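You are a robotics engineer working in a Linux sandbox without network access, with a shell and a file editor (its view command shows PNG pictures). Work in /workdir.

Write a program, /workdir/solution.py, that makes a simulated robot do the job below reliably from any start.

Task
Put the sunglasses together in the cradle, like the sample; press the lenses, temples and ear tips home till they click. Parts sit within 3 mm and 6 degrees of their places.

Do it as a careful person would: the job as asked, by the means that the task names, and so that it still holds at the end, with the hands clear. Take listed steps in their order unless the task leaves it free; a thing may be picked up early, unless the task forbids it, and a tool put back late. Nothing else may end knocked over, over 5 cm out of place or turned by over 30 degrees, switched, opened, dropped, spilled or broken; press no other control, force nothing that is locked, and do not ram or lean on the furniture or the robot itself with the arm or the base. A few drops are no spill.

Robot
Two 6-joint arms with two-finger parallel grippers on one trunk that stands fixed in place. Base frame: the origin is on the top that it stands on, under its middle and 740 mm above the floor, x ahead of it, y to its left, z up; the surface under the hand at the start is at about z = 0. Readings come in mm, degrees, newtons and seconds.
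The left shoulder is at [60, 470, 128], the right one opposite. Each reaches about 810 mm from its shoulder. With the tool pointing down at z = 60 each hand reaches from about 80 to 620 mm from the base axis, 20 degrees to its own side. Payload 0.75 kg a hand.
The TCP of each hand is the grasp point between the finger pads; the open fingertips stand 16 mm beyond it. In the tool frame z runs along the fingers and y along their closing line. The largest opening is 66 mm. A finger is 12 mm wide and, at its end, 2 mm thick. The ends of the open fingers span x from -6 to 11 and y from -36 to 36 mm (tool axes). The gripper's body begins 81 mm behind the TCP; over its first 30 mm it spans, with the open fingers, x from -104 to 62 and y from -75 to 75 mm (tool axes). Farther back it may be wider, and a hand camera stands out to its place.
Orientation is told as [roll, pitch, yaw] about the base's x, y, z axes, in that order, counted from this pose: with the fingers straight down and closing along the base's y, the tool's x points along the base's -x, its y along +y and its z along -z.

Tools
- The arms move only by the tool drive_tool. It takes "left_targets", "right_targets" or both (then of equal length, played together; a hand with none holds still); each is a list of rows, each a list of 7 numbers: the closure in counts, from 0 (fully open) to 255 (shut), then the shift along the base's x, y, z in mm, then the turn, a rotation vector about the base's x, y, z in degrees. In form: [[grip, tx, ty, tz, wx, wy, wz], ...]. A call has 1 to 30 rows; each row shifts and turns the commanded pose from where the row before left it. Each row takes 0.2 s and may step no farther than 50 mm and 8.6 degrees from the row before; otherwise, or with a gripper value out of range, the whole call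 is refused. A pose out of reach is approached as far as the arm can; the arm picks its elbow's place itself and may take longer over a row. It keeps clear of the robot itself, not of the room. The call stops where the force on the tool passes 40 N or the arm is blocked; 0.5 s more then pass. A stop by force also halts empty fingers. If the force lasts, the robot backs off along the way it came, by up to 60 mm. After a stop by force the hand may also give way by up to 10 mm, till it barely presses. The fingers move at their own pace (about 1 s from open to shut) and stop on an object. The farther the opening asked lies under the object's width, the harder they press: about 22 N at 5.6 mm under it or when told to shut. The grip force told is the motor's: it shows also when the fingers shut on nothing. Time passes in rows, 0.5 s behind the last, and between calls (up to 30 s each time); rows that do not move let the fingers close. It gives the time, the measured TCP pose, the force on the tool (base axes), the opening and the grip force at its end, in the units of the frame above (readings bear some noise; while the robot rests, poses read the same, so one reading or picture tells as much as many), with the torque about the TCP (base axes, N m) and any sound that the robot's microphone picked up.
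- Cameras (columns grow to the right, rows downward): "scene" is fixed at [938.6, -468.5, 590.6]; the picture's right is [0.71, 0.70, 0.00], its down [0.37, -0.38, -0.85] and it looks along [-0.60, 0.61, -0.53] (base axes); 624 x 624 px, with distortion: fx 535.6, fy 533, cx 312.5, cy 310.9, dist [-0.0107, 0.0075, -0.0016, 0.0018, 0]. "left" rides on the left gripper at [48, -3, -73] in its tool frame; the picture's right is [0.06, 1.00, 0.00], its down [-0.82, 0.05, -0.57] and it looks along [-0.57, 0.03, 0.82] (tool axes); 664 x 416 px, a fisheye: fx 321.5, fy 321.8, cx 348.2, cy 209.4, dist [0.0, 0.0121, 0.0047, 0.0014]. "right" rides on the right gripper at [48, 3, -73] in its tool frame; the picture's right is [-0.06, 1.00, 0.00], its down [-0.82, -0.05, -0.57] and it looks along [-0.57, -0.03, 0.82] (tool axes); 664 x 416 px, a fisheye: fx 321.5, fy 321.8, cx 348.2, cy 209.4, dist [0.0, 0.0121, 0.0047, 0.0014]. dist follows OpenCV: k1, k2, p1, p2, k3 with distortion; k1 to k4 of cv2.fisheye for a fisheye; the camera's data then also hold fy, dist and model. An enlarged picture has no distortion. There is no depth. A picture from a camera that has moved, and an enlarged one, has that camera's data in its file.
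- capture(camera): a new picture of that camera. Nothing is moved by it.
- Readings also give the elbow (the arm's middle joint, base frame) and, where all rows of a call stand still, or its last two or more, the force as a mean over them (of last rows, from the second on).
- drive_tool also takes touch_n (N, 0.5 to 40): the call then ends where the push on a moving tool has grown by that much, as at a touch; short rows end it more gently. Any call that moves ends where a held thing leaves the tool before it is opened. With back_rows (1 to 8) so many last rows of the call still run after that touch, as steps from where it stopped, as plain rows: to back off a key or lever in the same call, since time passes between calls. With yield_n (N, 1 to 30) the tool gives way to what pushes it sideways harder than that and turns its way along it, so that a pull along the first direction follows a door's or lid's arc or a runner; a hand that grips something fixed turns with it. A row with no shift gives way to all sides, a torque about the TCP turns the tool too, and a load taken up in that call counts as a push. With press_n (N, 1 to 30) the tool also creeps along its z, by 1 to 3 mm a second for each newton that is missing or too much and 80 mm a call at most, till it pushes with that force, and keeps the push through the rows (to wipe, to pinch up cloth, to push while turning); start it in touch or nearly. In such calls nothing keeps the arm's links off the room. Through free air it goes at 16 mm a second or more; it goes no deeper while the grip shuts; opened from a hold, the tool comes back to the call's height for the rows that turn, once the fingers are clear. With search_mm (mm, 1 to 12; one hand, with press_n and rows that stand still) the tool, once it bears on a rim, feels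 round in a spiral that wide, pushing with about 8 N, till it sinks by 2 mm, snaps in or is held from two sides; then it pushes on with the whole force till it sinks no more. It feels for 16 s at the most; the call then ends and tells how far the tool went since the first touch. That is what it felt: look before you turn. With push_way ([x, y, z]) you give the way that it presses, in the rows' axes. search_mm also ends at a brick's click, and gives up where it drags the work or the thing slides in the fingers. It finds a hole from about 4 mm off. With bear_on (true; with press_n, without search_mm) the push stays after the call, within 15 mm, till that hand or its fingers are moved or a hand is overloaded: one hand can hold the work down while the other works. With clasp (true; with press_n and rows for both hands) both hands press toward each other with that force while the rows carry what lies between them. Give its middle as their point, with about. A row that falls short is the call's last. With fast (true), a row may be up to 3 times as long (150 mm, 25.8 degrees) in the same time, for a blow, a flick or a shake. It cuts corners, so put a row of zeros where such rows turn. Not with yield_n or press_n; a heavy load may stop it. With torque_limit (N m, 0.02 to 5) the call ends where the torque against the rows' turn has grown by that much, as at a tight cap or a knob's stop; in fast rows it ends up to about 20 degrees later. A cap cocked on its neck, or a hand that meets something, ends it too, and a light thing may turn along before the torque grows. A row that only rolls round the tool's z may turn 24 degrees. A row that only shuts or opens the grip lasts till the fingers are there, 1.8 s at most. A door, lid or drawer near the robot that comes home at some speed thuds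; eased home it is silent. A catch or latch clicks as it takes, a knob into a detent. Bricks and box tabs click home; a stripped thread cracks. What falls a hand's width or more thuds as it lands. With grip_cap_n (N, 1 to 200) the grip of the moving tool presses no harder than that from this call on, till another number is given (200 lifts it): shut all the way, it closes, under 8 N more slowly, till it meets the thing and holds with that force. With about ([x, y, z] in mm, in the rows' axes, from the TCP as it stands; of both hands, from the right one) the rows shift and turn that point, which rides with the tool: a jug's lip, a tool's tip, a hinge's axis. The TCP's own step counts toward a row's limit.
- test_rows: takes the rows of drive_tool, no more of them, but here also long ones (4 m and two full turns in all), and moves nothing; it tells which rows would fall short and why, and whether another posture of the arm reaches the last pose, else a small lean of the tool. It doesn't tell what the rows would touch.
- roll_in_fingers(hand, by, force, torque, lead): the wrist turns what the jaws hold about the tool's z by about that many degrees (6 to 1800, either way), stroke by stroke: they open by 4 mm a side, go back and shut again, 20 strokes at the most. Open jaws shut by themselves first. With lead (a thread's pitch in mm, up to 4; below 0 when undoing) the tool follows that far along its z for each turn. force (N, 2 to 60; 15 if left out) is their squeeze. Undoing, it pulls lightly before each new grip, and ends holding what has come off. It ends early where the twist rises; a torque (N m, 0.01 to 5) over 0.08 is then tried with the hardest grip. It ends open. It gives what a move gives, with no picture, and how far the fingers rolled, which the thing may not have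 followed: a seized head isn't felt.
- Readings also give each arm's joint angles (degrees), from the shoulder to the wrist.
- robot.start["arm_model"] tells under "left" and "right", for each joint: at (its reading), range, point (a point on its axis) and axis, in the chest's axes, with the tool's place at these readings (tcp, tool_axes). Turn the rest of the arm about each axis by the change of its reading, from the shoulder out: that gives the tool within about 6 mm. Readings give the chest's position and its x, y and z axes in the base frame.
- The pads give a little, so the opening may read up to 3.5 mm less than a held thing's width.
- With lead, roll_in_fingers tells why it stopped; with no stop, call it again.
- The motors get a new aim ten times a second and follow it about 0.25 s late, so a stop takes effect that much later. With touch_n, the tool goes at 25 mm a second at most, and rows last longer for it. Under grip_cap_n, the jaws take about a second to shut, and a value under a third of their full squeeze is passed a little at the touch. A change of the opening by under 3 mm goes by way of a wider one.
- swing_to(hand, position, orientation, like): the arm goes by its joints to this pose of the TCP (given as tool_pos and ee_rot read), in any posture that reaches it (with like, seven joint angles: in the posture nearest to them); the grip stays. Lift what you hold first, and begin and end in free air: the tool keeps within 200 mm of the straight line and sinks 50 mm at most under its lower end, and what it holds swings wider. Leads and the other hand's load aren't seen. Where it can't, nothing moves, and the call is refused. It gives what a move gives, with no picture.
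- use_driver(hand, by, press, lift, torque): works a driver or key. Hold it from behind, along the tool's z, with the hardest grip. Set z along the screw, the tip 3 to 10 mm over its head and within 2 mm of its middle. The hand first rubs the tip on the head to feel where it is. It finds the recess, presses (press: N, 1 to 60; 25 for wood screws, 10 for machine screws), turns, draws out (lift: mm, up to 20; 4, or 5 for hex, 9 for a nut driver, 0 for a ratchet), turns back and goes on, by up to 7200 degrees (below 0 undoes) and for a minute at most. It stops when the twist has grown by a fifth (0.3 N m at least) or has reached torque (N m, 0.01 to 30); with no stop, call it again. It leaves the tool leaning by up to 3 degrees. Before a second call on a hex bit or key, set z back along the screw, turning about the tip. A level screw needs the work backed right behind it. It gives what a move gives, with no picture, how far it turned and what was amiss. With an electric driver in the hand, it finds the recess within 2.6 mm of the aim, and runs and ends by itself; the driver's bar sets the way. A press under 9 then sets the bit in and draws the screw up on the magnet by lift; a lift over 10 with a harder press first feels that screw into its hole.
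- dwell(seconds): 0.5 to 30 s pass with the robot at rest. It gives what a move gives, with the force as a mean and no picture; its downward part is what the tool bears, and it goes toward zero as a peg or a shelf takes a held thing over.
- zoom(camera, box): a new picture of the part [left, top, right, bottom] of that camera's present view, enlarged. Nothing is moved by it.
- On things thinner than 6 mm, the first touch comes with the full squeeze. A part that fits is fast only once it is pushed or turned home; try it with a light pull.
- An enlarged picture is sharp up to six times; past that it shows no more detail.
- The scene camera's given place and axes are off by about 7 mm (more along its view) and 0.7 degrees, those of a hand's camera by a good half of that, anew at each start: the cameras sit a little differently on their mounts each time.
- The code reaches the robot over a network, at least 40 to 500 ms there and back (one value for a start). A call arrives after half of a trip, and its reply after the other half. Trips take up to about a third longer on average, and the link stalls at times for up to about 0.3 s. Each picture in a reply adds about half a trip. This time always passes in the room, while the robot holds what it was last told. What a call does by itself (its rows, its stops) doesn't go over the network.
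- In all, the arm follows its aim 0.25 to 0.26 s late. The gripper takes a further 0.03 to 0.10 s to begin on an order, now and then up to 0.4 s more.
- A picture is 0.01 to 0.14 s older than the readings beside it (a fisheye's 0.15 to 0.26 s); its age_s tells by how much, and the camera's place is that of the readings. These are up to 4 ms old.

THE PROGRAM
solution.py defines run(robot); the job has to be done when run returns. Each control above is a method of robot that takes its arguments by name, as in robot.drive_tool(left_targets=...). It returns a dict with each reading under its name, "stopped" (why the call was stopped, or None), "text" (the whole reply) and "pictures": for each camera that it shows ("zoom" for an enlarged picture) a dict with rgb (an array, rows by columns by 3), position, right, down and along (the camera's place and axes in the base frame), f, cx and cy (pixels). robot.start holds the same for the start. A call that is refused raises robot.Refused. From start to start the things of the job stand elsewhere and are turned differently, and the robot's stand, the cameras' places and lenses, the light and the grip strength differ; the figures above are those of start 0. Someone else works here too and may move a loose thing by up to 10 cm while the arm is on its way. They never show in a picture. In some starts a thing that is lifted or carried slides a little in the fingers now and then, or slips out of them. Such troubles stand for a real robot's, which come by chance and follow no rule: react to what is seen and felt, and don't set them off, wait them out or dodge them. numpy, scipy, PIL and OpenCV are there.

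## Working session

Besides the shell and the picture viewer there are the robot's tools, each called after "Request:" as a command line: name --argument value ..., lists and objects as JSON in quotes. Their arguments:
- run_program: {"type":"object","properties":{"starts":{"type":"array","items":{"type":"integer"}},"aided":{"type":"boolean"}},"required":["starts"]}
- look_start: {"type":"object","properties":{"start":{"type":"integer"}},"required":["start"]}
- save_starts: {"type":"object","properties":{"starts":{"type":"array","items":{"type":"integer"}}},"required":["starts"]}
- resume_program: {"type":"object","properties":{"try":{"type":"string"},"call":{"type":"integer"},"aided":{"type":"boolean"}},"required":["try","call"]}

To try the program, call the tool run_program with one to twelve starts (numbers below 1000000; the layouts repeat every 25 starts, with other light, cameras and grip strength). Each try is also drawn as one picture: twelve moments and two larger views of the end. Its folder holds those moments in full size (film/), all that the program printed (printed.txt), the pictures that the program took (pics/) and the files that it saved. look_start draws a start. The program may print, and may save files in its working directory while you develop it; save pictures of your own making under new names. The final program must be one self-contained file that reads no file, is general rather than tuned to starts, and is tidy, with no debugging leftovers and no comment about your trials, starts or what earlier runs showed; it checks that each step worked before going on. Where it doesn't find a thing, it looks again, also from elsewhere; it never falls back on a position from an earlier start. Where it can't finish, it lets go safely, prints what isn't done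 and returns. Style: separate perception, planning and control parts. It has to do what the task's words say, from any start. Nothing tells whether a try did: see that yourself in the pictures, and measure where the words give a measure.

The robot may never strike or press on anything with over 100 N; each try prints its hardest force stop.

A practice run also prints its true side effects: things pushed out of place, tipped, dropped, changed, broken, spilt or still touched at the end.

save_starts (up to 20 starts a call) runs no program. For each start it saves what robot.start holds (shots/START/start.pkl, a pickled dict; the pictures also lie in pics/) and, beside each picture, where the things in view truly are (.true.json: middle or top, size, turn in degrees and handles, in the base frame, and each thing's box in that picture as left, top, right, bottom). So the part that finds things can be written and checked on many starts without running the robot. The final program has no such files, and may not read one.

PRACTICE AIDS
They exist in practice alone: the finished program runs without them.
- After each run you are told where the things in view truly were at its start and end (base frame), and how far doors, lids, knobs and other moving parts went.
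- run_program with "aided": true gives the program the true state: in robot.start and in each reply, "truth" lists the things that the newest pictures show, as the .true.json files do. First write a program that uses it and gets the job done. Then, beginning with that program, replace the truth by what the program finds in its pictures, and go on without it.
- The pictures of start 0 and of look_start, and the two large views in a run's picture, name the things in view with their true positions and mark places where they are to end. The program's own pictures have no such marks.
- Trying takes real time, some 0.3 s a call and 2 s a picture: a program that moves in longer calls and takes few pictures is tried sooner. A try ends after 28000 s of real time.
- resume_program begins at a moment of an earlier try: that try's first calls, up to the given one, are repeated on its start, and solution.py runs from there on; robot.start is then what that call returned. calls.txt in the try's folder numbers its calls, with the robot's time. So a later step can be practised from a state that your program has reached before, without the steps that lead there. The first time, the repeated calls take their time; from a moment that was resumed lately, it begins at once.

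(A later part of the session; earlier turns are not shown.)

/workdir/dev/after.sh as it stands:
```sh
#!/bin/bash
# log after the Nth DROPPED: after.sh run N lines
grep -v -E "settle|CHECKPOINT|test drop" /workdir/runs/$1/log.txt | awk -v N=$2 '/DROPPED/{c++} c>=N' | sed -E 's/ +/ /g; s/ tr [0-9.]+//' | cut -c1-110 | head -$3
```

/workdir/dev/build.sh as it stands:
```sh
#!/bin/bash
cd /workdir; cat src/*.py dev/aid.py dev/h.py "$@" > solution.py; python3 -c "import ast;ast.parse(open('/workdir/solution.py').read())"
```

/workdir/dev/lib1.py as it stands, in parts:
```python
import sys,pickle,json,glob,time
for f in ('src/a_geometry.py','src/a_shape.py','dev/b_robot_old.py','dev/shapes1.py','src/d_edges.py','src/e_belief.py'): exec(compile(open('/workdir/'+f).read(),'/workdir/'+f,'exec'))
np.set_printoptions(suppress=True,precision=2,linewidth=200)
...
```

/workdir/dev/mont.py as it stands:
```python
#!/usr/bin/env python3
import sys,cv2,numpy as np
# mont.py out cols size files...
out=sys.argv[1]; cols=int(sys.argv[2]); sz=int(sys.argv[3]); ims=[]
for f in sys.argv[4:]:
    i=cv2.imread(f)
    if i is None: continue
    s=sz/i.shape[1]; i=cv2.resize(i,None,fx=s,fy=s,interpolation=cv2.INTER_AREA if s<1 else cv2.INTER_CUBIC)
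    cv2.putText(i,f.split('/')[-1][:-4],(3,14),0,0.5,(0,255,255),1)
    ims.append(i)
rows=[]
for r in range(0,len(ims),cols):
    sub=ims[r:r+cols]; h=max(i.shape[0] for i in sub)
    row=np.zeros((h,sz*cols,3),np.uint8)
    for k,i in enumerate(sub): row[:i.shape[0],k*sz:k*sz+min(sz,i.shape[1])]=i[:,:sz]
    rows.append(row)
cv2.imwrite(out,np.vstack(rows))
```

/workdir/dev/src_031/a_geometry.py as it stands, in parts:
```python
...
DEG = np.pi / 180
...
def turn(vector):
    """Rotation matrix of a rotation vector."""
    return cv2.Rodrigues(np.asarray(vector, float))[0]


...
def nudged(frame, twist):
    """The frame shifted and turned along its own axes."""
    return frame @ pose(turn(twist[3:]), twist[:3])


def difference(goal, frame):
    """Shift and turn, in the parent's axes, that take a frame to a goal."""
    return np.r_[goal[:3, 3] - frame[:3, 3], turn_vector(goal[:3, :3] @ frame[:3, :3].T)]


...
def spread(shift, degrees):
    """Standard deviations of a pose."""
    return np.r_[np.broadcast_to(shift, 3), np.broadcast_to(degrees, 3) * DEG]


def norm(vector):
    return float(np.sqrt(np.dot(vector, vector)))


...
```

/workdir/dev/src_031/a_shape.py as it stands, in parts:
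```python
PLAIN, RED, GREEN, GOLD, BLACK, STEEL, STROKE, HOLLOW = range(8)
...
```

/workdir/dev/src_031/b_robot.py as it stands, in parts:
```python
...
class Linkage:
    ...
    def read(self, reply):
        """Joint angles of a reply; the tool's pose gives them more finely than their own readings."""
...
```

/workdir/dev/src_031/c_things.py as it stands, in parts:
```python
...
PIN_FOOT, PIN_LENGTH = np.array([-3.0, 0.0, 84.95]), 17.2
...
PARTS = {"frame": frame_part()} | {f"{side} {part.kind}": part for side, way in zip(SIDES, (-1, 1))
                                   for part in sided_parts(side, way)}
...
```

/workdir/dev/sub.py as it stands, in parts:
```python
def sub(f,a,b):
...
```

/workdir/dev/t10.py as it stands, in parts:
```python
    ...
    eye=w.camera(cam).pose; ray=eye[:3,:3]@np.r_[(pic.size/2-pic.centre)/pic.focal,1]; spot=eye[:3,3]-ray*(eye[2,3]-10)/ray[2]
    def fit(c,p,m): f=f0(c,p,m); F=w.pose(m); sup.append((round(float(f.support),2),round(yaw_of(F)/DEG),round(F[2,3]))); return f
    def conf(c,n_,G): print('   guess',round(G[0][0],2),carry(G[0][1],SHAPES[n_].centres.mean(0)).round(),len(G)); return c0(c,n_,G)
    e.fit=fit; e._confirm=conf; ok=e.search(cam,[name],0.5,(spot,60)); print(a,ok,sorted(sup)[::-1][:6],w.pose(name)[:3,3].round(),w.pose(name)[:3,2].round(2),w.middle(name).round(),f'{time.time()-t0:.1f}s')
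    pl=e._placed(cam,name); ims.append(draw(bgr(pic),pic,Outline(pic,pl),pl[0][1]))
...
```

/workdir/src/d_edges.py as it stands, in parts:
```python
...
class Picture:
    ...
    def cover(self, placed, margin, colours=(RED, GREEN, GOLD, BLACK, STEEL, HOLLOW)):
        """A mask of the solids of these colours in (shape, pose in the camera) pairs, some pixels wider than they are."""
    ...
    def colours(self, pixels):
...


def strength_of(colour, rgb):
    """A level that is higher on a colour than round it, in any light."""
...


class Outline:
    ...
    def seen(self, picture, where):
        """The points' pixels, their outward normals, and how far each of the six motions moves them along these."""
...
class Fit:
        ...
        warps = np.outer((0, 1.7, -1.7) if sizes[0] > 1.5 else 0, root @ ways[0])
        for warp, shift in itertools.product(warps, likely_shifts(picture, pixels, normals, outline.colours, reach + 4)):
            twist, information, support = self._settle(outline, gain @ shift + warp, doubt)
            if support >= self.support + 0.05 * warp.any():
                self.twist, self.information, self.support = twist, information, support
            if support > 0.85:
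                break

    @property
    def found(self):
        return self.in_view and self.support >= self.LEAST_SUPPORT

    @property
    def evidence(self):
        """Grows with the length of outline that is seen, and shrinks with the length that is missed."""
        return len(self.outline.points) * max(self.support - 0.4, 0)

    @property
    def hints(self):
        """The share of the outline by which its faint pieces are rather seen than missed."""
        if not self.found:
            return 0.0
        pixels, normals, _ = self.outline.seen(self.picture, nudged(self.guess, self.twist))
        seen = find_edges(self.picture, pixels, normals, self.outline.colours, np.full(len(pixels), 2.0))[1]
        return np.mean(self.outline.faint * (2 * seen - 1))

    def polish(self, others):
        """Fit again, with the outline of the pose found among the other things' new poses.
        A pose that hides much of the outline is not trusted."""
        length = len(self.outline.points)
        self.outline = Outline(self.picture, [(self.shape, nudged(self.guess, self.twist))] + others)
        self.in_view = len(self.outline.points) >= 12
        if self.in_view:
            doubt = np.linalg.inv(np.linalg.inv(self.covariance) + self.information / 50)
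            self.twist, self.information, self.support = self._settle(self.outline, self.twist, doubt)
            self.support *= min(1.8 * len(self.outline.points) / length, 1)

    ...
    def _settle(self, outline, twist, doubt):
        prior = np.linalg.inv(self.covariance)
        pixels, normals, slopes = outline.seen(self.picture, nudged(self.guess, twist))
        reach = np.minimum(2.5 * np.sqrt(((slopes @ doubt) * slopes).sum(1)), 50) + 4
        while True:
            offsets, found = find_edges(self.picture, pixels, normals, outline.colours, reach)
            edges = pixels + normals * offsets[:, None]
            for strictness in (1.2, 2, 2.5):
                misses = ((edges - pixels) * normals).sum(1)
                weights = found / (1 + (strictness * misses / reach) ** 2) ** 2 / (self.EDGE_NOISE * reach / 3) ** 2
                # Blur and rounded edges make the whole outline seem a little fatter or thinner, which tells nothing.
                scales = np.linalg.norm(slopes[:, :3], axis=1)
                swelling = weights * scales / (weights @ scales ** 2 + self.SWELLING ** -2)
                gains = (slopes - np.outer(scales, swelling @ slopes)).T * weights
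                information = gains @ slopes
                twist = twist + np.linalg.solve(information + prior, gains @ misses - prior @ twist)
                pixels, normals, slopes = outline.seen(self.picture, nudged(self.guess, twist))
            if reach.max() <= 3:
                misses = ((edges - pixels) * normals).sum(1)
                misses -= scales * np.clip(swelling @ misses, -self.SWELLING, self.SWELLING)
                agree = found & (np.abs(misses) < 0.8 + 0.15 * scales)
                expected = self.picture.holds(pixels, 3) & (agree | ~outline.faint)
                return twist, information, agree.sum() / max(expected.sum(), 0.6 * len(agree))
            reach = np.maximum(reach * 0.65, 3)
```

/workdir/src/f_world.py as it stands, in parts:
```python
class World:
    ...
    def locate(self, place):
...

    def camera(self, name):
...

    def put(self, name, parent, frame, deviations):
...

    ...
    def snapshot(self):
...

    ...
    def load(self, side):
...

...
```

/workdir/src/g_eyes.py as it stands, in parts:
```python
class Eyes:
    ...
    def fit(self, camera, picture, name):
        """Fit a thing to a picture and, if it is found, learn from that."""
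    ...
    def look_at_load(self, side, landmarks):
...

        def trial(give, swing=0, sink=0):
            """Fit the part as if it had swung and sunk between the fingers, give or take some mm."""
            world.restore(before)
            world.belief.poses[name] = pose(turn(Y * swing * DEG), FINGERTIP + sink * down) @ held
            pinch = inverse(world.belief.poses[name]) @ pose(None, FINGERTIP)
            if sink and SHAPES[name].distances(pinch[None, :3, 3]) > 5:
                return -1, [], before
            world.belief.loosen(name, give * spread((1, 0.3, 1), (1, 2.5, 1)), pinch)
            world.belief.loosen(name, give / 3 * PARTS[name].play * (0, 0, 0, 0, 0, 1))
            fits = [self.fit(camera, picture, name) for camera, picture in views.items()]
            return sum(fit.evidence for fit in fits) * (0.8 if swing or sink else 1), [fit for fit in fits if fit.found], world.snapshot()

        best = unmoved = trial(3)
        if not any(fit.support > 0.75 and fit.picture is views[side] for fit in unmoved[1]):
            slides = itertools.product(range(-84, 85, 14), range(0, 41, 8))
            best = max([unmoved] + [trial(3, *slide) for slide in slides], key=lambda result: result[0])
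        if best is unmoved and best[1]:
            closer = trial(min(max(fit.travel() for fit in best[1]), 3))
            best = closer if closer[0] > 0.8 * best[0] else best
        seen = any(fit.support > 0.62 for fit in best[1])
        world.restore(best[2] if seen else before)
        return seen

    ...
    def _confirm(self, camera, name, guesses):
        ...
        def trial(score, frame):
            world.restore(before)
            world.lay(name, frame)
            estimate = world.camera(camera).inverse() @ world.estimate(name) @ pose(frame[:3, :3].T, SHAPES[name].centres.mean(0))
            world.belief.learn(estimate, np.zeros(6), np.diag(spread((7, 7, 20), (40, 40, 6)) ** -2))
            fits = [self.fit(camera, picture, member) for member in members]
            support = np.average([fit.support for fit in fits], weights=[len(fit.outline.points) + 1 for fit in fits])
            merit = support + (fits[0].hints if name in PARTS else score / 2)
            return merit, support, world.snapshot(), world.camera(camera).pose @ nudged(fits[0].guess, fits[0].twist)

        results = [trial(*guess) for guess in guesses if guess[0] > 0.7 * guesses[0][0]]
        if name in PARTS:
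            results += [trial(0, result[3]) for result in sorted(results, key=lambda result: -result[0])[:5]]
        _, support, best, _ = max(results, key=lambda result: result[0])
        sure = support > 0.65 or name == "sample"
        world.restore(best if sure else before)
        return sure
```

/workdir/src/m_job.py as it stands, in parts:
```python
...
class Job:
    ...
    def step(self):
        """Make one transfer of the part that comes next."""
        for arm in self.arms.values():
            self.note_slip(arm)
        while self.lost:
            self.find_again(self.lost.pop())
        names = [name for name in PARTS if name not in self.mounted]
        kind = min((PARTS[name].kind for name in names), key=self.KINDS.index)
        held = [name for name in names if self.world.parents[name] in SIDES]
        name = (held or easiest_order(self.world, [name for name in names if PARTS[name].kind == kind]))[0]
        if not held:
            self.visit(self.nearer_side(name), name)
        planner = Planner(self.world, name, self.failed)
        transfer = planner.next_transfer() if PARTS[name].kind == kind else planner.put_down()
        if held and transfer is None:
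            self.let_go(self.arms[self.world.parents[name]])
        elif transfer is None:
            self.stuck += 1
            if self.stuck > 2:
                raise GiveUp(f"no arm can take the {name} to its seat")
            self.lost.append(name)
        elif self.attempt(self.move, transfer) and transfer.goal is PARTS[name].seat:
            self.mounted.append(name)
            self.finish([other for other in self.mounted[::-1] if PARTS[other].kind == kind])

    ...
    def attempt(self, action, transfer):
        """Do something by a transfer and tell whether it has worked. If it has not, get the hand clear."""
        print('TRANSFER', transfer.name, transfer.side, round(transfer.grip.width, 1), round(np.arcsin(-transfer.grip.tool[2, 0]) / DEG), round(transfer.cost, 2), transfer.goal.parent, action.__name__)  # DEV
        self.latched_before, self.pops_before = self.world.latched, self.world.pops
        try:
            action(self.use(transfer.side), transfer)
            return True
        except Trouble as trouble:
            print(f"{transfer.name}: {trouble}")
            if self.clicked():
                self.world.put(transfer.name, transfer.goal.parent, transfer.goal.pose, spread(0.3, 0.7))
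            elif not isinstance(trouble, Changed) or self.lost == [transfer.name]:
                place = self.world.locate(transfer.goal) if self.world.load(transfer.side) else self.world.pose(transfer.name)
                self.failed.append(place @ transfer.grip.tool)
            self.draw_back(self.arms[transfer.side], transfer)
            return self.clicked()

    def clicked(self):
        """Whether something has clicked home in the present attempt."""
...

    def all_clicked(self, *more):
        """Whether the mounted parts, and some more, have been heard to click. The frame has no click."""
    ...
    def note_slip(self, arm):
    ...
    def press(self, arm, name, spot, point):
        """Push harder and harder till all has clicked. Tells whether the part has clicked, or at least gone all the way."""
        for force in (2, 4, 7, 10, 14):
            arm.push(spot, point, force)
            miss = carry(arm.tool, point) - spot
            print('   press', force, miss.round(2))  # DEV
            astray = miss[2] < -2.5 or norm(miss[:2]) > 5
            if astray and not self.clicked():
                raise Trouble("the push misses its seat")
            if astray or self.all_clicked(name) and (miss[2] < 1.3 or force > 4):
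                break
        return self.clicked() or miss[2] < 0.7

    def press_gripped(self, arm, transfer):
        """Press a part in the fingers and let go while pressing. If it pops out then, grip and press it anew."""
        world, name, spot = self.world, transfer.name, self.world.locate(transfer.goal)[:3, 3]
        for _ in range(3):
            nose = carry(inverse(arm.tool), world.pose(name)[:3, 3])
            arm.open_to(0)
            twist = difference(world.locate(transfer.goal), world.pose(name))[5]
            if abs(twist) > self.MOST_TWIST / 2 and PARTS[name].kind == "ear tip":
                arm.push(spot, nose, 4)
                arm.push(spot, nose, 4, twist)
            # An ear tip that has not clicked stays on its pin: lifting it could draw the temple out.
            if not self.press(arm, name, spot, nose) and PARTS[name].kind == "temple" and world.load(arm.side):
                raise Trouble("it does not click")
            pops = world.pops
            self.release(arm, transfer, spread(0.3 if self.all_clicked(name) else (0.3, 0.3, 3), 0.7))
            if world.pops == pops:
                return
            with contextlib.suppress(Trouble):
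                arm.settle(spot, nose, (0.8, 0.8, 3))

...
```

```bash
cd /workdir/runs/032_start139 && python3 ../../dev/mont.py /tmp/m.jpg 4 380 ov_0582.jpg ov_0589.jpg ov_0593.jpg ov_0605.jpg ov_0607.jpg ov_0612.jpg ov_0614.jpg ov_0619.jpg ov_0640.jpg ov_0642.jpg ov_0647.jpg ov_0399.jpg
```

```text
(no output)
```

View /tmp/m.jpg

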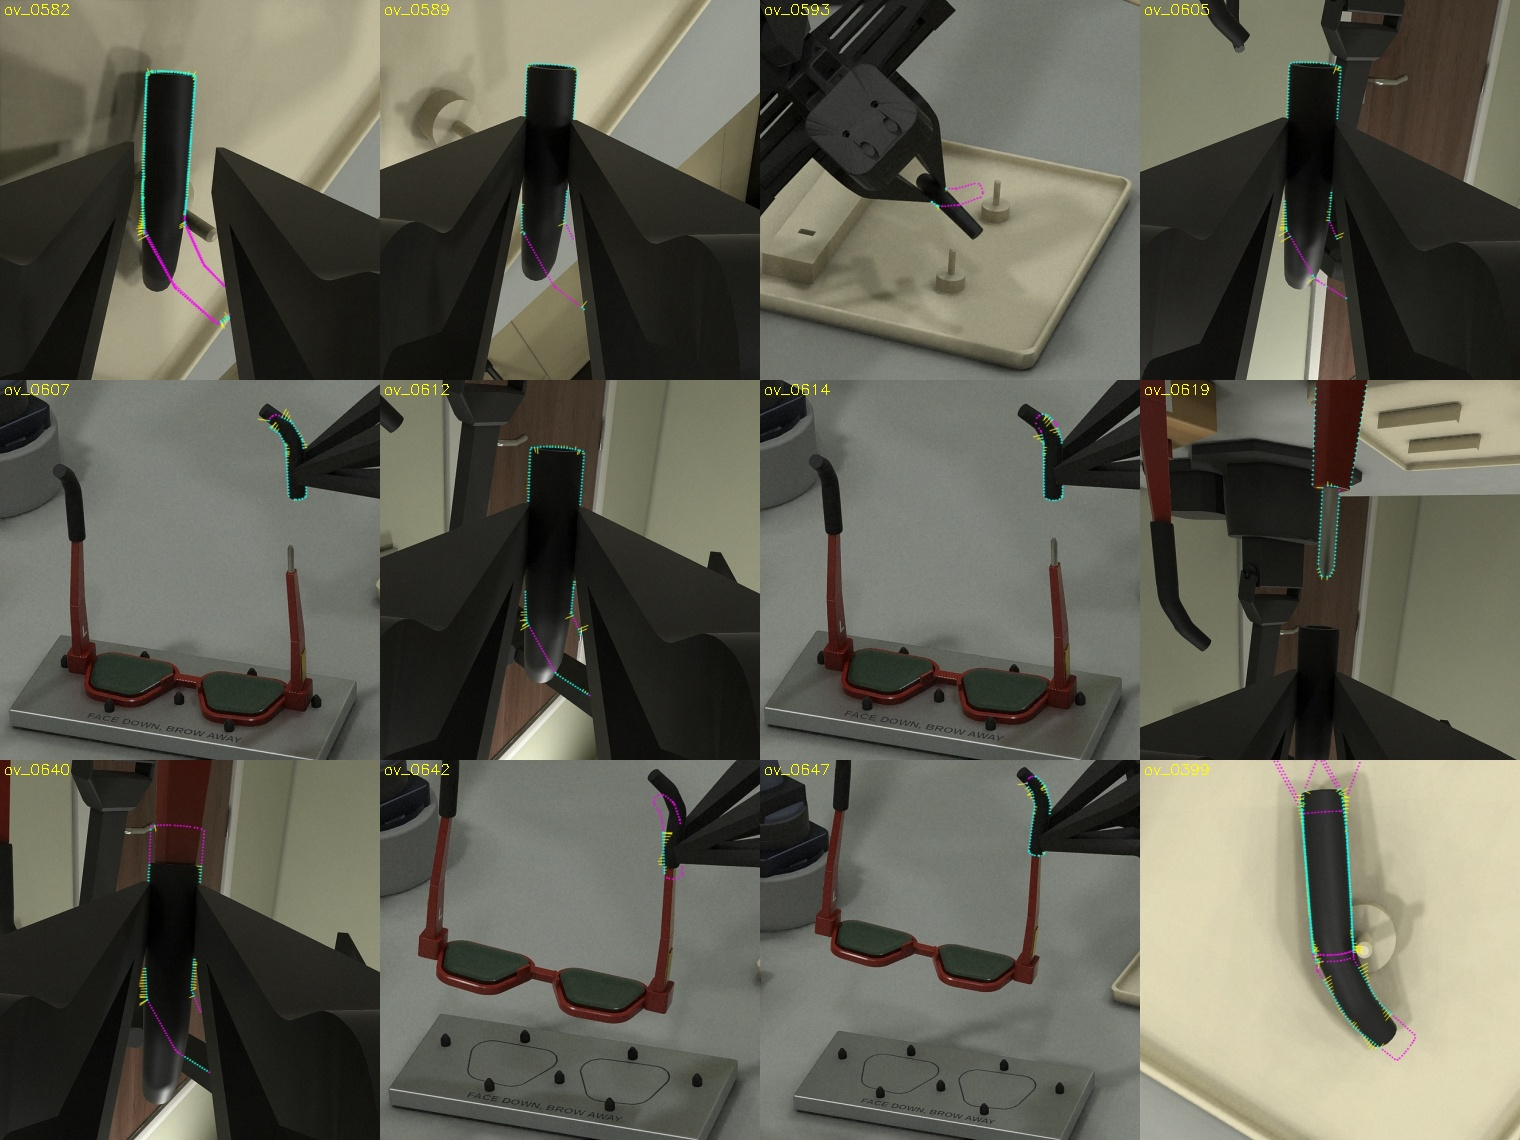

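```bash
cd /workdir && dev/after.sh 032_start135 2 2000 | grep -E "TRANSFER|confirm|^[a-z]" | head -50; dev/after.sh 032_start135 2 2000 | sed -n 60,100p
```

```text
 [325] l confirm cradle True score 0.86 0.99 0.96 0.72 0.64 0.52 10 [383. 146. 14.] -177 0
 [333] l confirm right temple False score 0.59 0.38 0.24 0.24 0.23 0.23 19 [284. 133. 9.] 132 90
 [341] l confirm right temple False score 0.98 0.59 0.58 0.58 0.51 0.48 13 [193. 221. 9.] -42 90
 [343] l confirm right temple False score 0.59 0.45 0.29 0.29 0.28 0.28 11 [292. 141. 9.] 144 90
 [348] l confirm right temple True score 0.97 0.93 0.83 0.82 0.55 0.48 8 [256. 158. 11.] 32 85
 [353] l confirm right temple True score 0.97 0.91 0.91 0.79 0.49 0.49 8 [257. 158. 7.] 38 89
TRANSFER left temple left 5.5 0 1.69 frame move
TRANSFER right temple left 12.8 -70 12.18 None move
right temple: the right temple is not seen where it was
 [403] l confirm right temple False score 0.96 0.52 0.51 0.49 0.47 0.46 13 [196. 224. 9.] -48 90
 [405] l confirm right temple False score 0.62 0.31 0.31 0.29 0.28 0.25 11 [285. 150. 9.] 150 90
 [410] l confirm right temple False score 0.59 0.44 0.44 0.43 0.43 0.43 19 [220. 197. 9.] -42 90
 [415] l confirm right temple False score 0.98 0.54 0.52 0.52 0.51 0.47 13 [260. 163. 9.] 138 90
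 [417] l confirm right temple False score 0.60 0.55 0.45 0.45 0.30 0.29 8 [172. 248. 9.] -48 90
 [422] l confirm right temple True score 0.98 0.90 0.89 0.74 0.46 0.45 8 [256. 158. 12.] 83 94
 [427] l confirm right temple True score 0.97 0.90 0.88 0.80 0.49 0.46 8 [256. 158. 5.] 33 87
TRANSFER right temple left 10.8 -75 14.32 None move
right temple: the right temple is not seen where it was
 [447] l confirm right temple False score 0.97 0.86 0.55 0.52 0.51 0.51 11 [196. 221. 9.] -42 90
 [449] l confirm right temple False score 0.67 0.29 0.29 0.27 0.27 0.23 8 [284. 145. 9.] 138 90
 [454] l confirm right temple False score 0.58 0.54 0.41 0.40 0.38 0.37 19 [281. 130. 9.] 132 90
 [459] l confirm right temple False score 0.97 0.64 0.56 0.53 0.52 0.50 13 [190. 224. 9.] -42 90
 [461] l confirm right temple False score 0.59 0.47 0.36 0.31 0.31 0.29 11 [287. 139. 9.] 138 90
 [466] l confirm right temple True score 0.97 0.91 0.91 0.74 0.53 0.47 8 [255. 158. 14.] 50 91
 [471] l confirm right temple True score 0.94 0.93 0.88 0.77 0.75 0.66 11 [256. 158. 7.] 42 89
TRANSFER right temple left 12.8 -70 15.23 None move
right temple: the right temple is not seen where it was
 [491] l confirm right temple True score 0.96 0.89 0.56 0.55 0.55 0.51 11 [256. 158. 13.] 55 92
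 [496] l confirm right temple True score 0.96 0.91 0.90 0.49 0.49 0.45 8 [256. 158. 7.] 39 89
TRANSFER right temple left 10.8 -75 17.36 None move
right temple: the right temple is not seen where it was
 [516] l confirm right temple True score 0.96 0.87 0.85 0.56 0.56 0.51 13 [256. 158. 11.] 36 89
 [521] l confirm right temple True score 0.94 0.92 0.90 0.83 0.54 0.51 8 [256. 158. 6.] 37 88
TRANSFER right temple left 12.8 -70 18.23 None move
right temple: the right temple is not seen where it was
 [537] l confirm right temple False score 0.96 0.85 0.56 0.56 0.52 0.51 8 [254. 166. 9.] -42 90
 [542] l confirm right temple False score 0.59 0.46 0.41 0.41 0.40 0.39 19 [223. 200. 9.] -48 90
 [547] l confirm right temple False score 0.98 0.71 0.64 0.62 0.51 0.50 11 [193. 221. 9.] 138 90
 [549] l confirm right temple False score 0.59 0.31 0.30 0.29 0.29 0.29 10 [287. 139. 9.] 138 90
 [554] l confirm right temple True score 0.96 0.90 0.90 0.90 0.90 0.72 13 [255. 158. 12.] 79 95
 [559] l confirm right temple True score 0.94 0.93 0.52 0.45 0.45 0.45 8 [256. 157. 5.] 38 87
TRANSFER right temple left 11.9 -90 19.37 None move
right temple: the right temple is not seen where it was
 [576] l confirm right temple False score 0.97 0.82 0.55 0.53 0.53 0.53 13 [187. 227. 9.] -42 90
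 [578] l confirm right temple False score 0.62 0.29 0.29 0.28 0.28 0.28 11 [278. 139. 9.] 138 90
 [583] l confirm right temple False score 0.58 0.51 0.40 0.38 0.37 0.37 17 [281. 130. 9.] 132 90
 [588] l confirm right temple True score 0.97 0.87 0.53 0.52 0.46 0.45 13 [256. 159. 14.] 116 100
 [593] l confirm right temple True score 0.94 0.91 0.90 0.44 0.43 0.36 8 [256. 158. 4.] 34 86
TRANSFER right temple left 10.8 -70 21.1 None move
right temple: the right temple is not seen where it was
 [461] l confirm right temple False score 0.59 0.47 0.36 0.31 0.31 0.29 11 [287. 139. 9.] 138 90
 [466] l confirm right temple True score 0.97 0.91 0.91 0.74 0.53 0.47 8 [255. 158. 14.] 50 91
 [471] l confirm right temple True score 0.94 0.93 0.88 0.77 0.75 0.66 11 [256. 158. 7.] 42 89
 [474] l sees right temple 0.90 n140 [ 5.67 -1.59 0.57] [-1.1 -3.5 -2.8]
TRANSFER right temple left 12.8 -70 15.23 None move
 [478] l sees right temple 0.47! n247 [ 0.28 -0.24 0.1 ] [-0.4 -0.4 3.4]
 [478] l sees right temple 0.47! n247 [ 0.26 -0.37 -0.07] [-0.4 1.6 6. ]
 [478] l sees right temple 0.82 n151 [ 1.13 -0.66 0.72] [-0.6 0.3 13.6]
 [482] l sees right temple 0.45! n275 [ 0.39 -0.58 0.08] [-0.2 0.6 5.8]
 [482] l sees right temple 0.44! n275 [ 0.91 -0.67 0.75] [0.1 3.2 5.7]
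 [482] l sees right temple 0.45! n275 [ 0.7 -0.76 0.11] [ 0.2 3.1 10. ]
right temple: the right temple is not seen where it was
 [491] l confirm right temple True score 0.96 0.89 0.56 0.55 0.55 0.51 11 [256. 158. 13.] 55 92
 [496] l confirm right temple True score 0.96 0.91 0.90 0.49 0.49 0.45 8 [256. 158. 7.] 39 89
 [499] l sees right temple 0.56 n223 [ 5.98 -1.19 0.42] [-0.9 -3.4 0.3]
 [499] l sees right temple 0.55 n223 [ 5.66 -1.18 0.37] [-0.8 -2.7 0.6]
 [499] l sees right temple 0.56 n223 [ 6.01 -1.13 0.42] [-0.8 -3.1 -0.2]
TRANSFER right temple left 10.8 -75 17.36 None move
 [503] l sees right temple 0.52 n236 [-0.89 0.65 0.12] [ 0.3 0.6 -1.2]
 [503] l sees right temple 0.53 n236 [-0.84 0.68 -0.01] [ 0.4 0.2 -1.6]
 [503] l sees right temple 0.51 n235 [-1.09 1.01 -0.61] [ 0.4 0.1 -3.5]
 [507] l sees right temple 0.49! n285 [0.35 0.17 0.23] [ 0.2 -0.3 -0.4]
 [507] l sees right temple 0.48! n285 [ 0.13 0.12 -0.15] [ 0.1 -1.1 0. ]
 [507] l sees right temple 0.50! n285 [-0.81 0.89 -2.32] [ 0.5 -4.2 -4.8]
right temple: the right temple is not seen where it was
 [516] l confirm right temple True score 0.96 0.87 0.85 0.56 0.56 0.51 13 [256. 158. 11.] 36 89
 [521] l confirm right temple True score 0.94 0.92 0.90 0.83 0.54 0.51 8 [256. 158. 6.] 37 88
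 [524] l sees right temple 0.91 n144 [ 6.68 -2.25 0.59] [-1.5 -4.3 -3. ]
TRANSFER right temple left 12.8 -70 18.23 None move
 [528] l sees right temple 0.47! n251 [ 0.87 -0.53 0.06] [-0.4 -0.7 2.3]
 [528] l sees right temple 0.45! n251 [ 0.9 -0.67 -0.14] [-0.6 -0.9 5.5]
 [528] l sees right temple 0.58 n211 [ 0.68 -0.93 -0.02] [-0.3 2.5 11.3]
right temple: the right temple is not seen where it was
 [537] l confirm right temple False score 0.96 0.85 0.56 0.56 0.52 0.51 8 [254. 166. 9.] -42 90
 [542] l confirm right temple False score 0.59 0.46 0.41 0.41 0.40 0.39 19 [223. 200. 9.] -48 90
 [547] l confirm right temple False score 0.98 0.71 0.64 0.62 0.51 0.50 11 [193. 221. 9.] 138 90
 [549] l confirm right temple False score 0.59 0.31 0.30 0.29 0.29 0.29 10 [287. 139. 9.] 138 90
 [554] l confirm right temple True score 0.96 0.90 0.90 0.90 0.90 0.72 13 [255. 158. 12.] 79 95
 [559] l confirm right temple True score 0.94 0.93 0.52 0.45 0.45 0.45 8 [256. 157. 5.] 38 87
 [562] l sees right temple 0.89 n142 [ 6.55 -2.14 1.05] [-1.5 -3.9 -3.7]
TRANSFER right temple left 11.9 -90 19.37 None move
```

```bash
cd /workdir/runs/032_start135 && python3 ../../dev/mont.py /tmp/m.jpg 4 380 ov_0447.jpg ov_0466.jpg ov_0471.jpg ov_0474.jpg ov_0478.jpg ov_0482.jpg ov_0503.jpg ov_0507.jpg
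```

```text
(no output)
```

View /tmp/m.jpg

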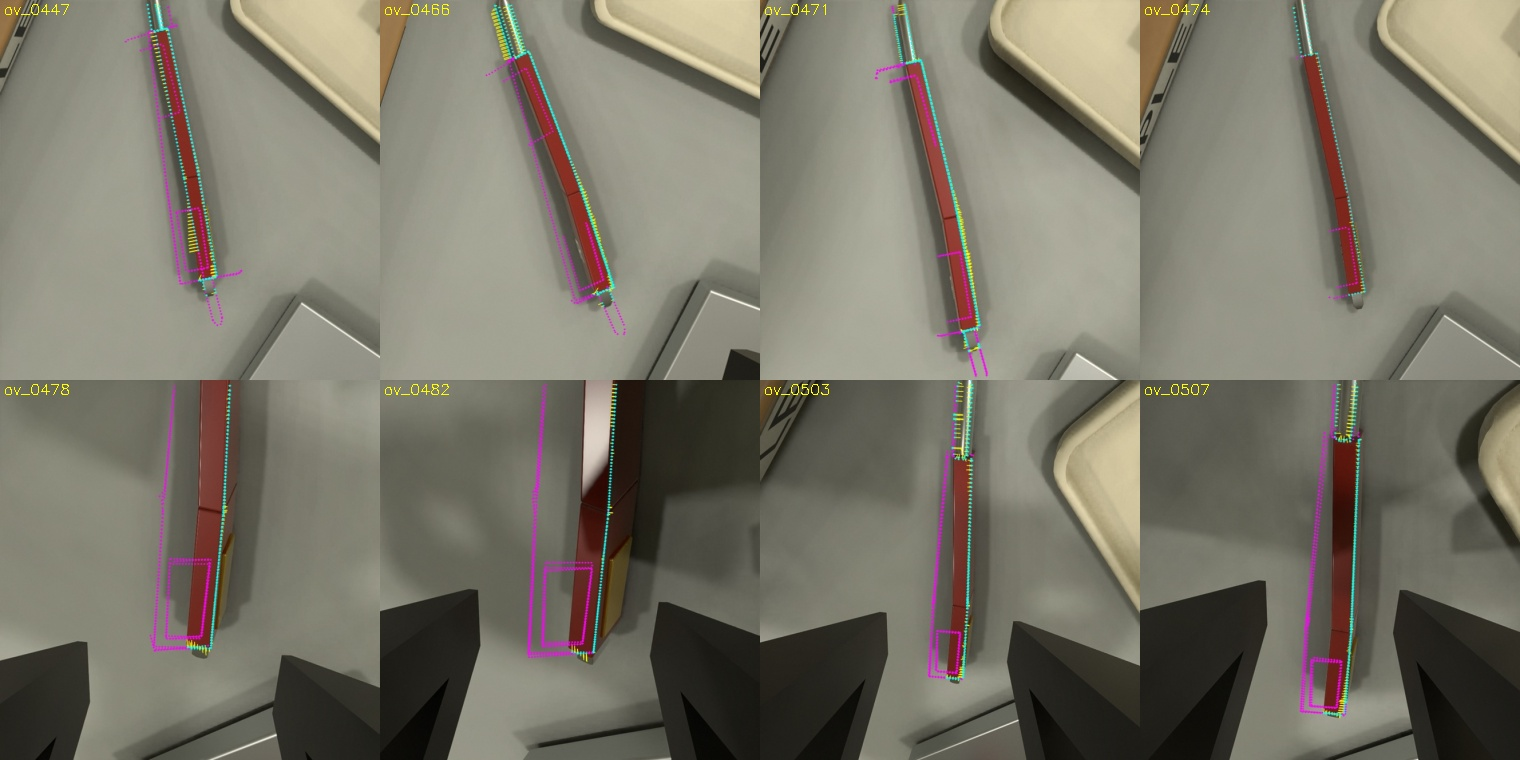

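```bash
cd /workdir && cat > /tmp/e.py <<'EOF'
exec(open('/workdir/dev/sub.py').read())
sub('src/d_edges.py','''    def polish(self, others):''','''    @property
    def contrast(self):
        """How much more of the shape's main colour the picture shows inside of it than round it."""
        colour = np.bincount(self.shape.colours[self.shape.colours != PLAIN]).argmax()
        inside = self.picture.cover([(self.shape, self.pose)], 0, [colour])
        beside = cv2.dilate(inside, np.ones((21, 21))) - inside
        if not self.found or not inside.any() or not beside.any():
            return 0.0
        return np.subtract(*(strength_of(colour, self.picture.rgb[mask > 0]).mean() for mask in (inside, beside)))

    def polish(self, others):''')
sub('src/d_edges.py','''    @property
    def found(self):''','''    @property
    def pose(self):
        return nudged(self.guess, self.twist)

    @property
    def found(self):''')
sub('src/d_edges.py','self.outline.seen(self.picture, nudged(self.guess, self.twist))','self.outline.seen(self.picture, self.pose)')
sub('src/d_edges.py','[(self.shape, nudged(self.guess, self.twist))] + others','[(self.shape, self.pose)] + others')
sub('src/d_edges.py','''                return twist, information, agree.sum() / max(''','''                return twist, information, agree[expected].sum() / max(''')
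sub('src/g_eyes.py','''            merit = support + (fits[0].hints if name in PARTS else score / 2)
            return merit, support, world.snapshot(), world.camera(camera).pose @ nudged(fits[0].guess, fits[0].twist)

        results = [trial(*guess) for guess in guesses if guess[0] > 0.7 * guesses[0][0]]
        if name in PARTS:
            results += [trial(0, result[3]) for result in sorted(results, key=lambda result: -result[0])[:5]]
        _, support, best, _ = max(results, key=lambda result: result[0])
        sure = support > 0.65 or name == "sample"
''','''            if name not in PARTS:
                return support + score / 2, support > 0.65 or name == "sample", world.snapshot()
            contrast, fitted = fits[0].contrast, world.camera(camera).pose @ fits[0].pose
            return support + fits[0].hints + contrast, support > 0.62 and contrast > 0.25, world.snapshot(), fitted

        results = [trial(*guess) for guess in guesses if guess[0] > 0.7 * guesses[0][0]]
        if name in PARTS:
            # The best poses are fitted anew, those of a tall part also rolled about its length.
            for step in (45 if PARTS[name].tall else 360, 360):
                frames = [result[3] for result in sorted(results, key=lambda result: -result[0])[:5]]
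                results += [trial(0, frame @ pose(turn(Z * roll * DEG))) for frame in frames for roll in range(0, 360, step)]
        _, sure, best, *_ = max(results, key=lambda result: result[0])
''')
sub('src/g_eyes.py','''        def trial(give, swing=0, sink=0):
            """Fit the part as if it had swung and sunk between the fingers, give or take some mm."""''','''        def trial(give, swing=0, sink=0, roll=0):
            """Fit the part as if it had swung, sunk and rolled between the fingers, give or take some mm."""''')
sub('src/g_eyes.py','FINGERTIP + sink * down) @ held','FINGERTIP + sink * down) @ held @ pose(turn(Z * roll * DEG))')
sub('src/g_eyes.py','''            return sum(fit.evidence for fit in fits) * (0.8 if swing or sink else 1), [fit for fit in fits if fit.found], world.snapshot()
''','''            evidence = sum(fit.evidence for fit in fits) * (0.8 if swing or sink or roll else 1)
            return evidence, [fit for fit in fits if fit.found], world.snapshot()
''')
sub('src/g_eyes.py','''            slides = itertools.product(range(-84, 85, 14), range(0, 41, 8))
''','''            slides = list(itertools.product(range(-84, 85, 14), range(0, 41, 8)))
            slides += [(0, 0, roll) for roll in range(24, 360, 24) if PARTS[name].kind == "ear tip"]
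''')
sub('src/m_job.py','''            if astray and not self.clicked():
                raise''','''            if astray and not self.clicked():
                raise''')
sub('src/m_job.py','''        self.note_slip(arm)
        with contextlib.suppress(Trouble):
            if not world.load(arm.side):
''','''        self.note_slip(arm)
        with contextlib.suppress(Trouble):
            if not world.load(arm.side):
''')
sub('src/m_job.py','''            if self.clicked():
                self.world.put(transfer.name, transfer.goal.parent, transfer.goal.pose, spread(0.3, 0.7))
''','''            placed = self.clicked() or self.on_pin(transfer)
            if placed:
                self.world.put(transfer.name, transfer.goal.parent, transfer.goal.pose, spread(0.3, 0.7))
''')
sub('src/m_job.py','''            return self.clicked()

''','''            return placed

    def on_pin(self, transfer):
        """Whether a part is an ear tip that sits deep on its pin. Lifting it from there could take the glasses along."""
        miss = difference(self.world.pose(transfer.name), self.world.locate(transfer.goal))
        return transfer.goal.depth == PIN_LENGTH and norm(miss[:3]) < 10

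''')
sub('src/m_job.py','''            twist = difference(world.locate(transfer.goal), world.pose(name))[5]
''','''            twist = difference(world.locate(transfer.goal), world.pose(name))[5].clip(-20 * DEG, 20 * DEG)
''')
sub('src/m_job.py','''            # An ear tip that has not clicked stays on its pin: lifting it could draw the temple out.
''','')
sub('src/m_job.py','''            if astray or self.all_clicked(name) and (miss[2] < 1.3 or force > 4):''','''            if astray or self.all_clicked(name) and (miss[2] < 1.3 or force > 4) or miss[2] < 0.7 and force > 7:''')
EOF
python3 /tmp/e.py; sed -i 's/round(yaw_of(F)\/DEG),round(F\[2,3\])))/round(float(f.contrast),2),round(float(f.hints),2),round(np.arctan2(F[2,1],F[2,0])\/DEG)))/; s/sorted(sup)\[::-1\]\[:6\]/sorted(sup,key=lambda s:-sum(s[:3]))[:4]/' dev/t10.py;  python3 dev/t10.py "031_start128:386:right ear tip" "032_start139:387:right ear tip" "032_start139:399:right ear tip" "032_start139:547:right ear tip" "032_start135:447:right temple" "032_start135:466:right temple" "032_start135:471:right temple" "031_start137:248:left temple" "027_start122:420:left ear tip" "031_start134:221:right temple" "027_start120:159:right lens" "027_start102:114:frame" | grep -v guess
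```

```text
031_start128:386:right ear tip ['right ear tip'] [(0.8, 0.78, 0.0, 37), (0.8, 0.78, 0.0, 37), (0.8, 0.78, 0.0, 37), (0.79, 0.78, 0.0, 37)] [250. -15.  22.] [-0.98 -0.18  0.05] [217. -24.  21.] 9.2s
032_start139:387:right ear tip ['right ear tip'] [(1.0, 0.97, 0.0, 48), (0.99, 0.97, 0.0, 48), (0.99, 0.97, 0.0, 48), (0.99, 0.97, 0.0, 48)] [382. 197.   9.] [ 0.83 -0.52  0.19] [412. 181.  13.] 6.4s
032_start139:399:right ear tip ['right ear tip'] [(0.99, 1.0, 0.0, 48), (0.99, 1.0, 0.0, 48), (0.94, 0.98, 0.0, -48), (0.93, 0.98, 0.0, -48)] [382. 197.  11.] [ 0.83 -0.52  0.2 ] [412. 181.  15.] 6.4s
032_start139:547:right ear tip ['right ear tip'] [(0.99, 1.0, 0.0, 50), (0.99, 1.0, 0.0, 50), (0.99, 1.0, 0.0, 50), (0.99, 1.0, 0.0, 50)] [383. 196.  10.] [ 0.83 -0.52  0.2 ] [413. 180.  14.] 6.3s
032_start135:447:right temple ['right temple'] [(0.93, 0.73, 0.02, -94), (0.98, 0.74, -0.07, -95), (0.92, 0.59, 0.09, -102), (0.73, 0.75, 0.01, -91)] [258. 160.   8.] [-0.71  0.71 -0.06] [229. 189.   6.] 6.4s
032_start135:466:right temple ['right temple'] [(1.0, 0.68, 0.02, -90), (0.96, 0.68, 0.04, -90), (0.96, 0.68, 0.03, -90), (0.95, 0.68, 0.03, -90)] [259. 162.   8.] [-0.71  0.7  -0.05] [229. 191.   6.] 7.4s
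032_start135:471:right temple ['right temple'] [(0.98, 0.58, 0.04, -92), (0.91, 0.62, 0.06, -90), (0.98, 0.41, 0.01, -106), (0.91, 0.56, -0.21, 85)] [258. 161.   4.] [-0.71  0.7  -0.04] [229. 190.   2.] 5.6s
031_start137:248:left temple ['left temple'] [(0.99, 0.47, 0.18, -11), (1.0, 0.46, 0.14, -8), (0.96, 0.47, 0.16, -6), (0.96, 0.47, 0.16, -10)] [384.   3.  30.] [ 0.76 -0.58 -0.29] [415. -21.  18.] 7.9s
027_start122:420:left ear tip ['left ear tip'] [(0.55, 0.82, 0.0, 11), (0.5, 0.83, 0.0, 21), (0.83, 0.32, 0.0, 1), (0.82, 0.32, 0.0, 0)] [215. -92.  21.] [-0.92  0.34  0.2 ] [184. -83.  31.] 13.2s
031_start134:221:right temple ['right temple'] [(0.99, 0.48, 0.3, -8), (0.99, 0.49, 0.29, -8), (0.98, 0.49, 0.29, -9), (0.98, 0.49, 0.29, -7)] [ 116. -317.   29.] [ 0.32  0.94 -0.13] [ 129. -278.   23.] 6.1s
027_start120:159:right lens ['right lens'] [(0.67, 0.49, 0.0, 19), (0.67, 0.49, 0.0, 11), (0.67, 0.49, 0.0, 10), (0.66, 0.49, 0.0, 11)] [ 163. -101.   11.] [ 0.17 -0.11  0.98] [ 163. -102.   13.] 5.2s
027_start102:114:frame ['frame'] [(0.99, 0.66, 0.0, -98), (0.99, 0.66, 0.0, -99), (0.99, 0.66, 0.0, -99), (0.99, 0.66, 0.0, -98)] [ -34. -261.   13.] [ 0.01 -0.03  1.  ] [ -34. -261.   15.] 2.0s
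```

View /tmp/m.jpg

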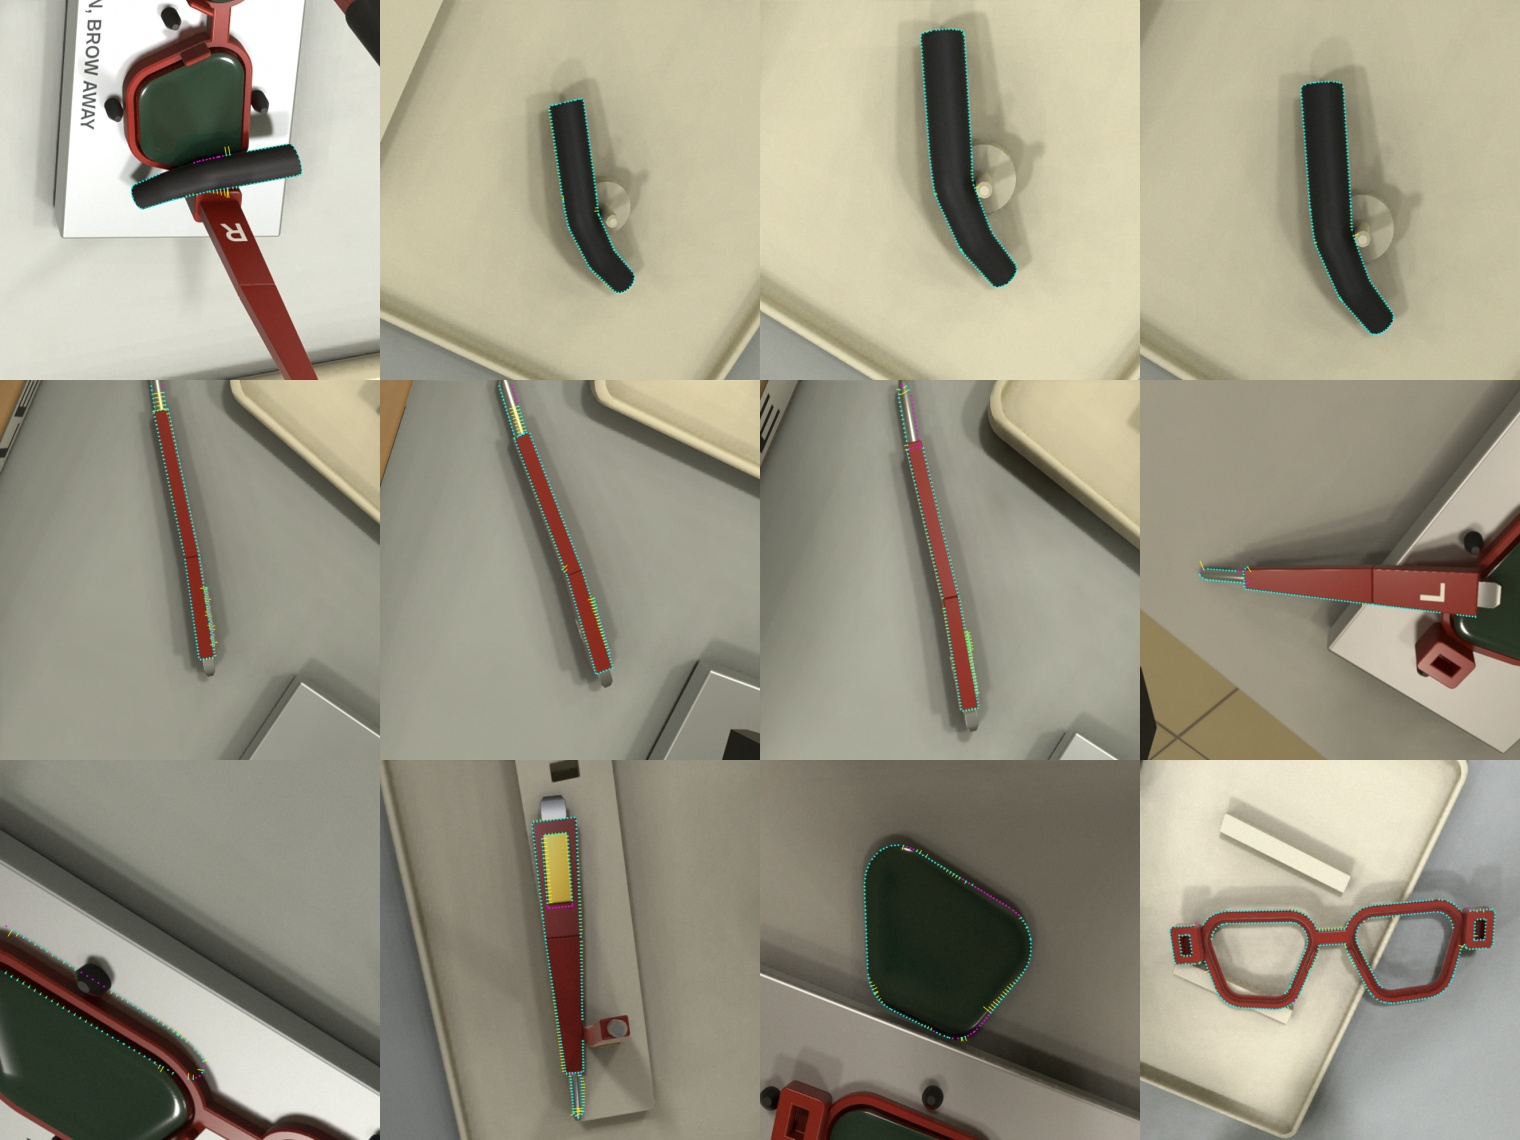

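```bash
cd /workdir && dev/build.sh dev/drop.py
```

```text
(no output)
```

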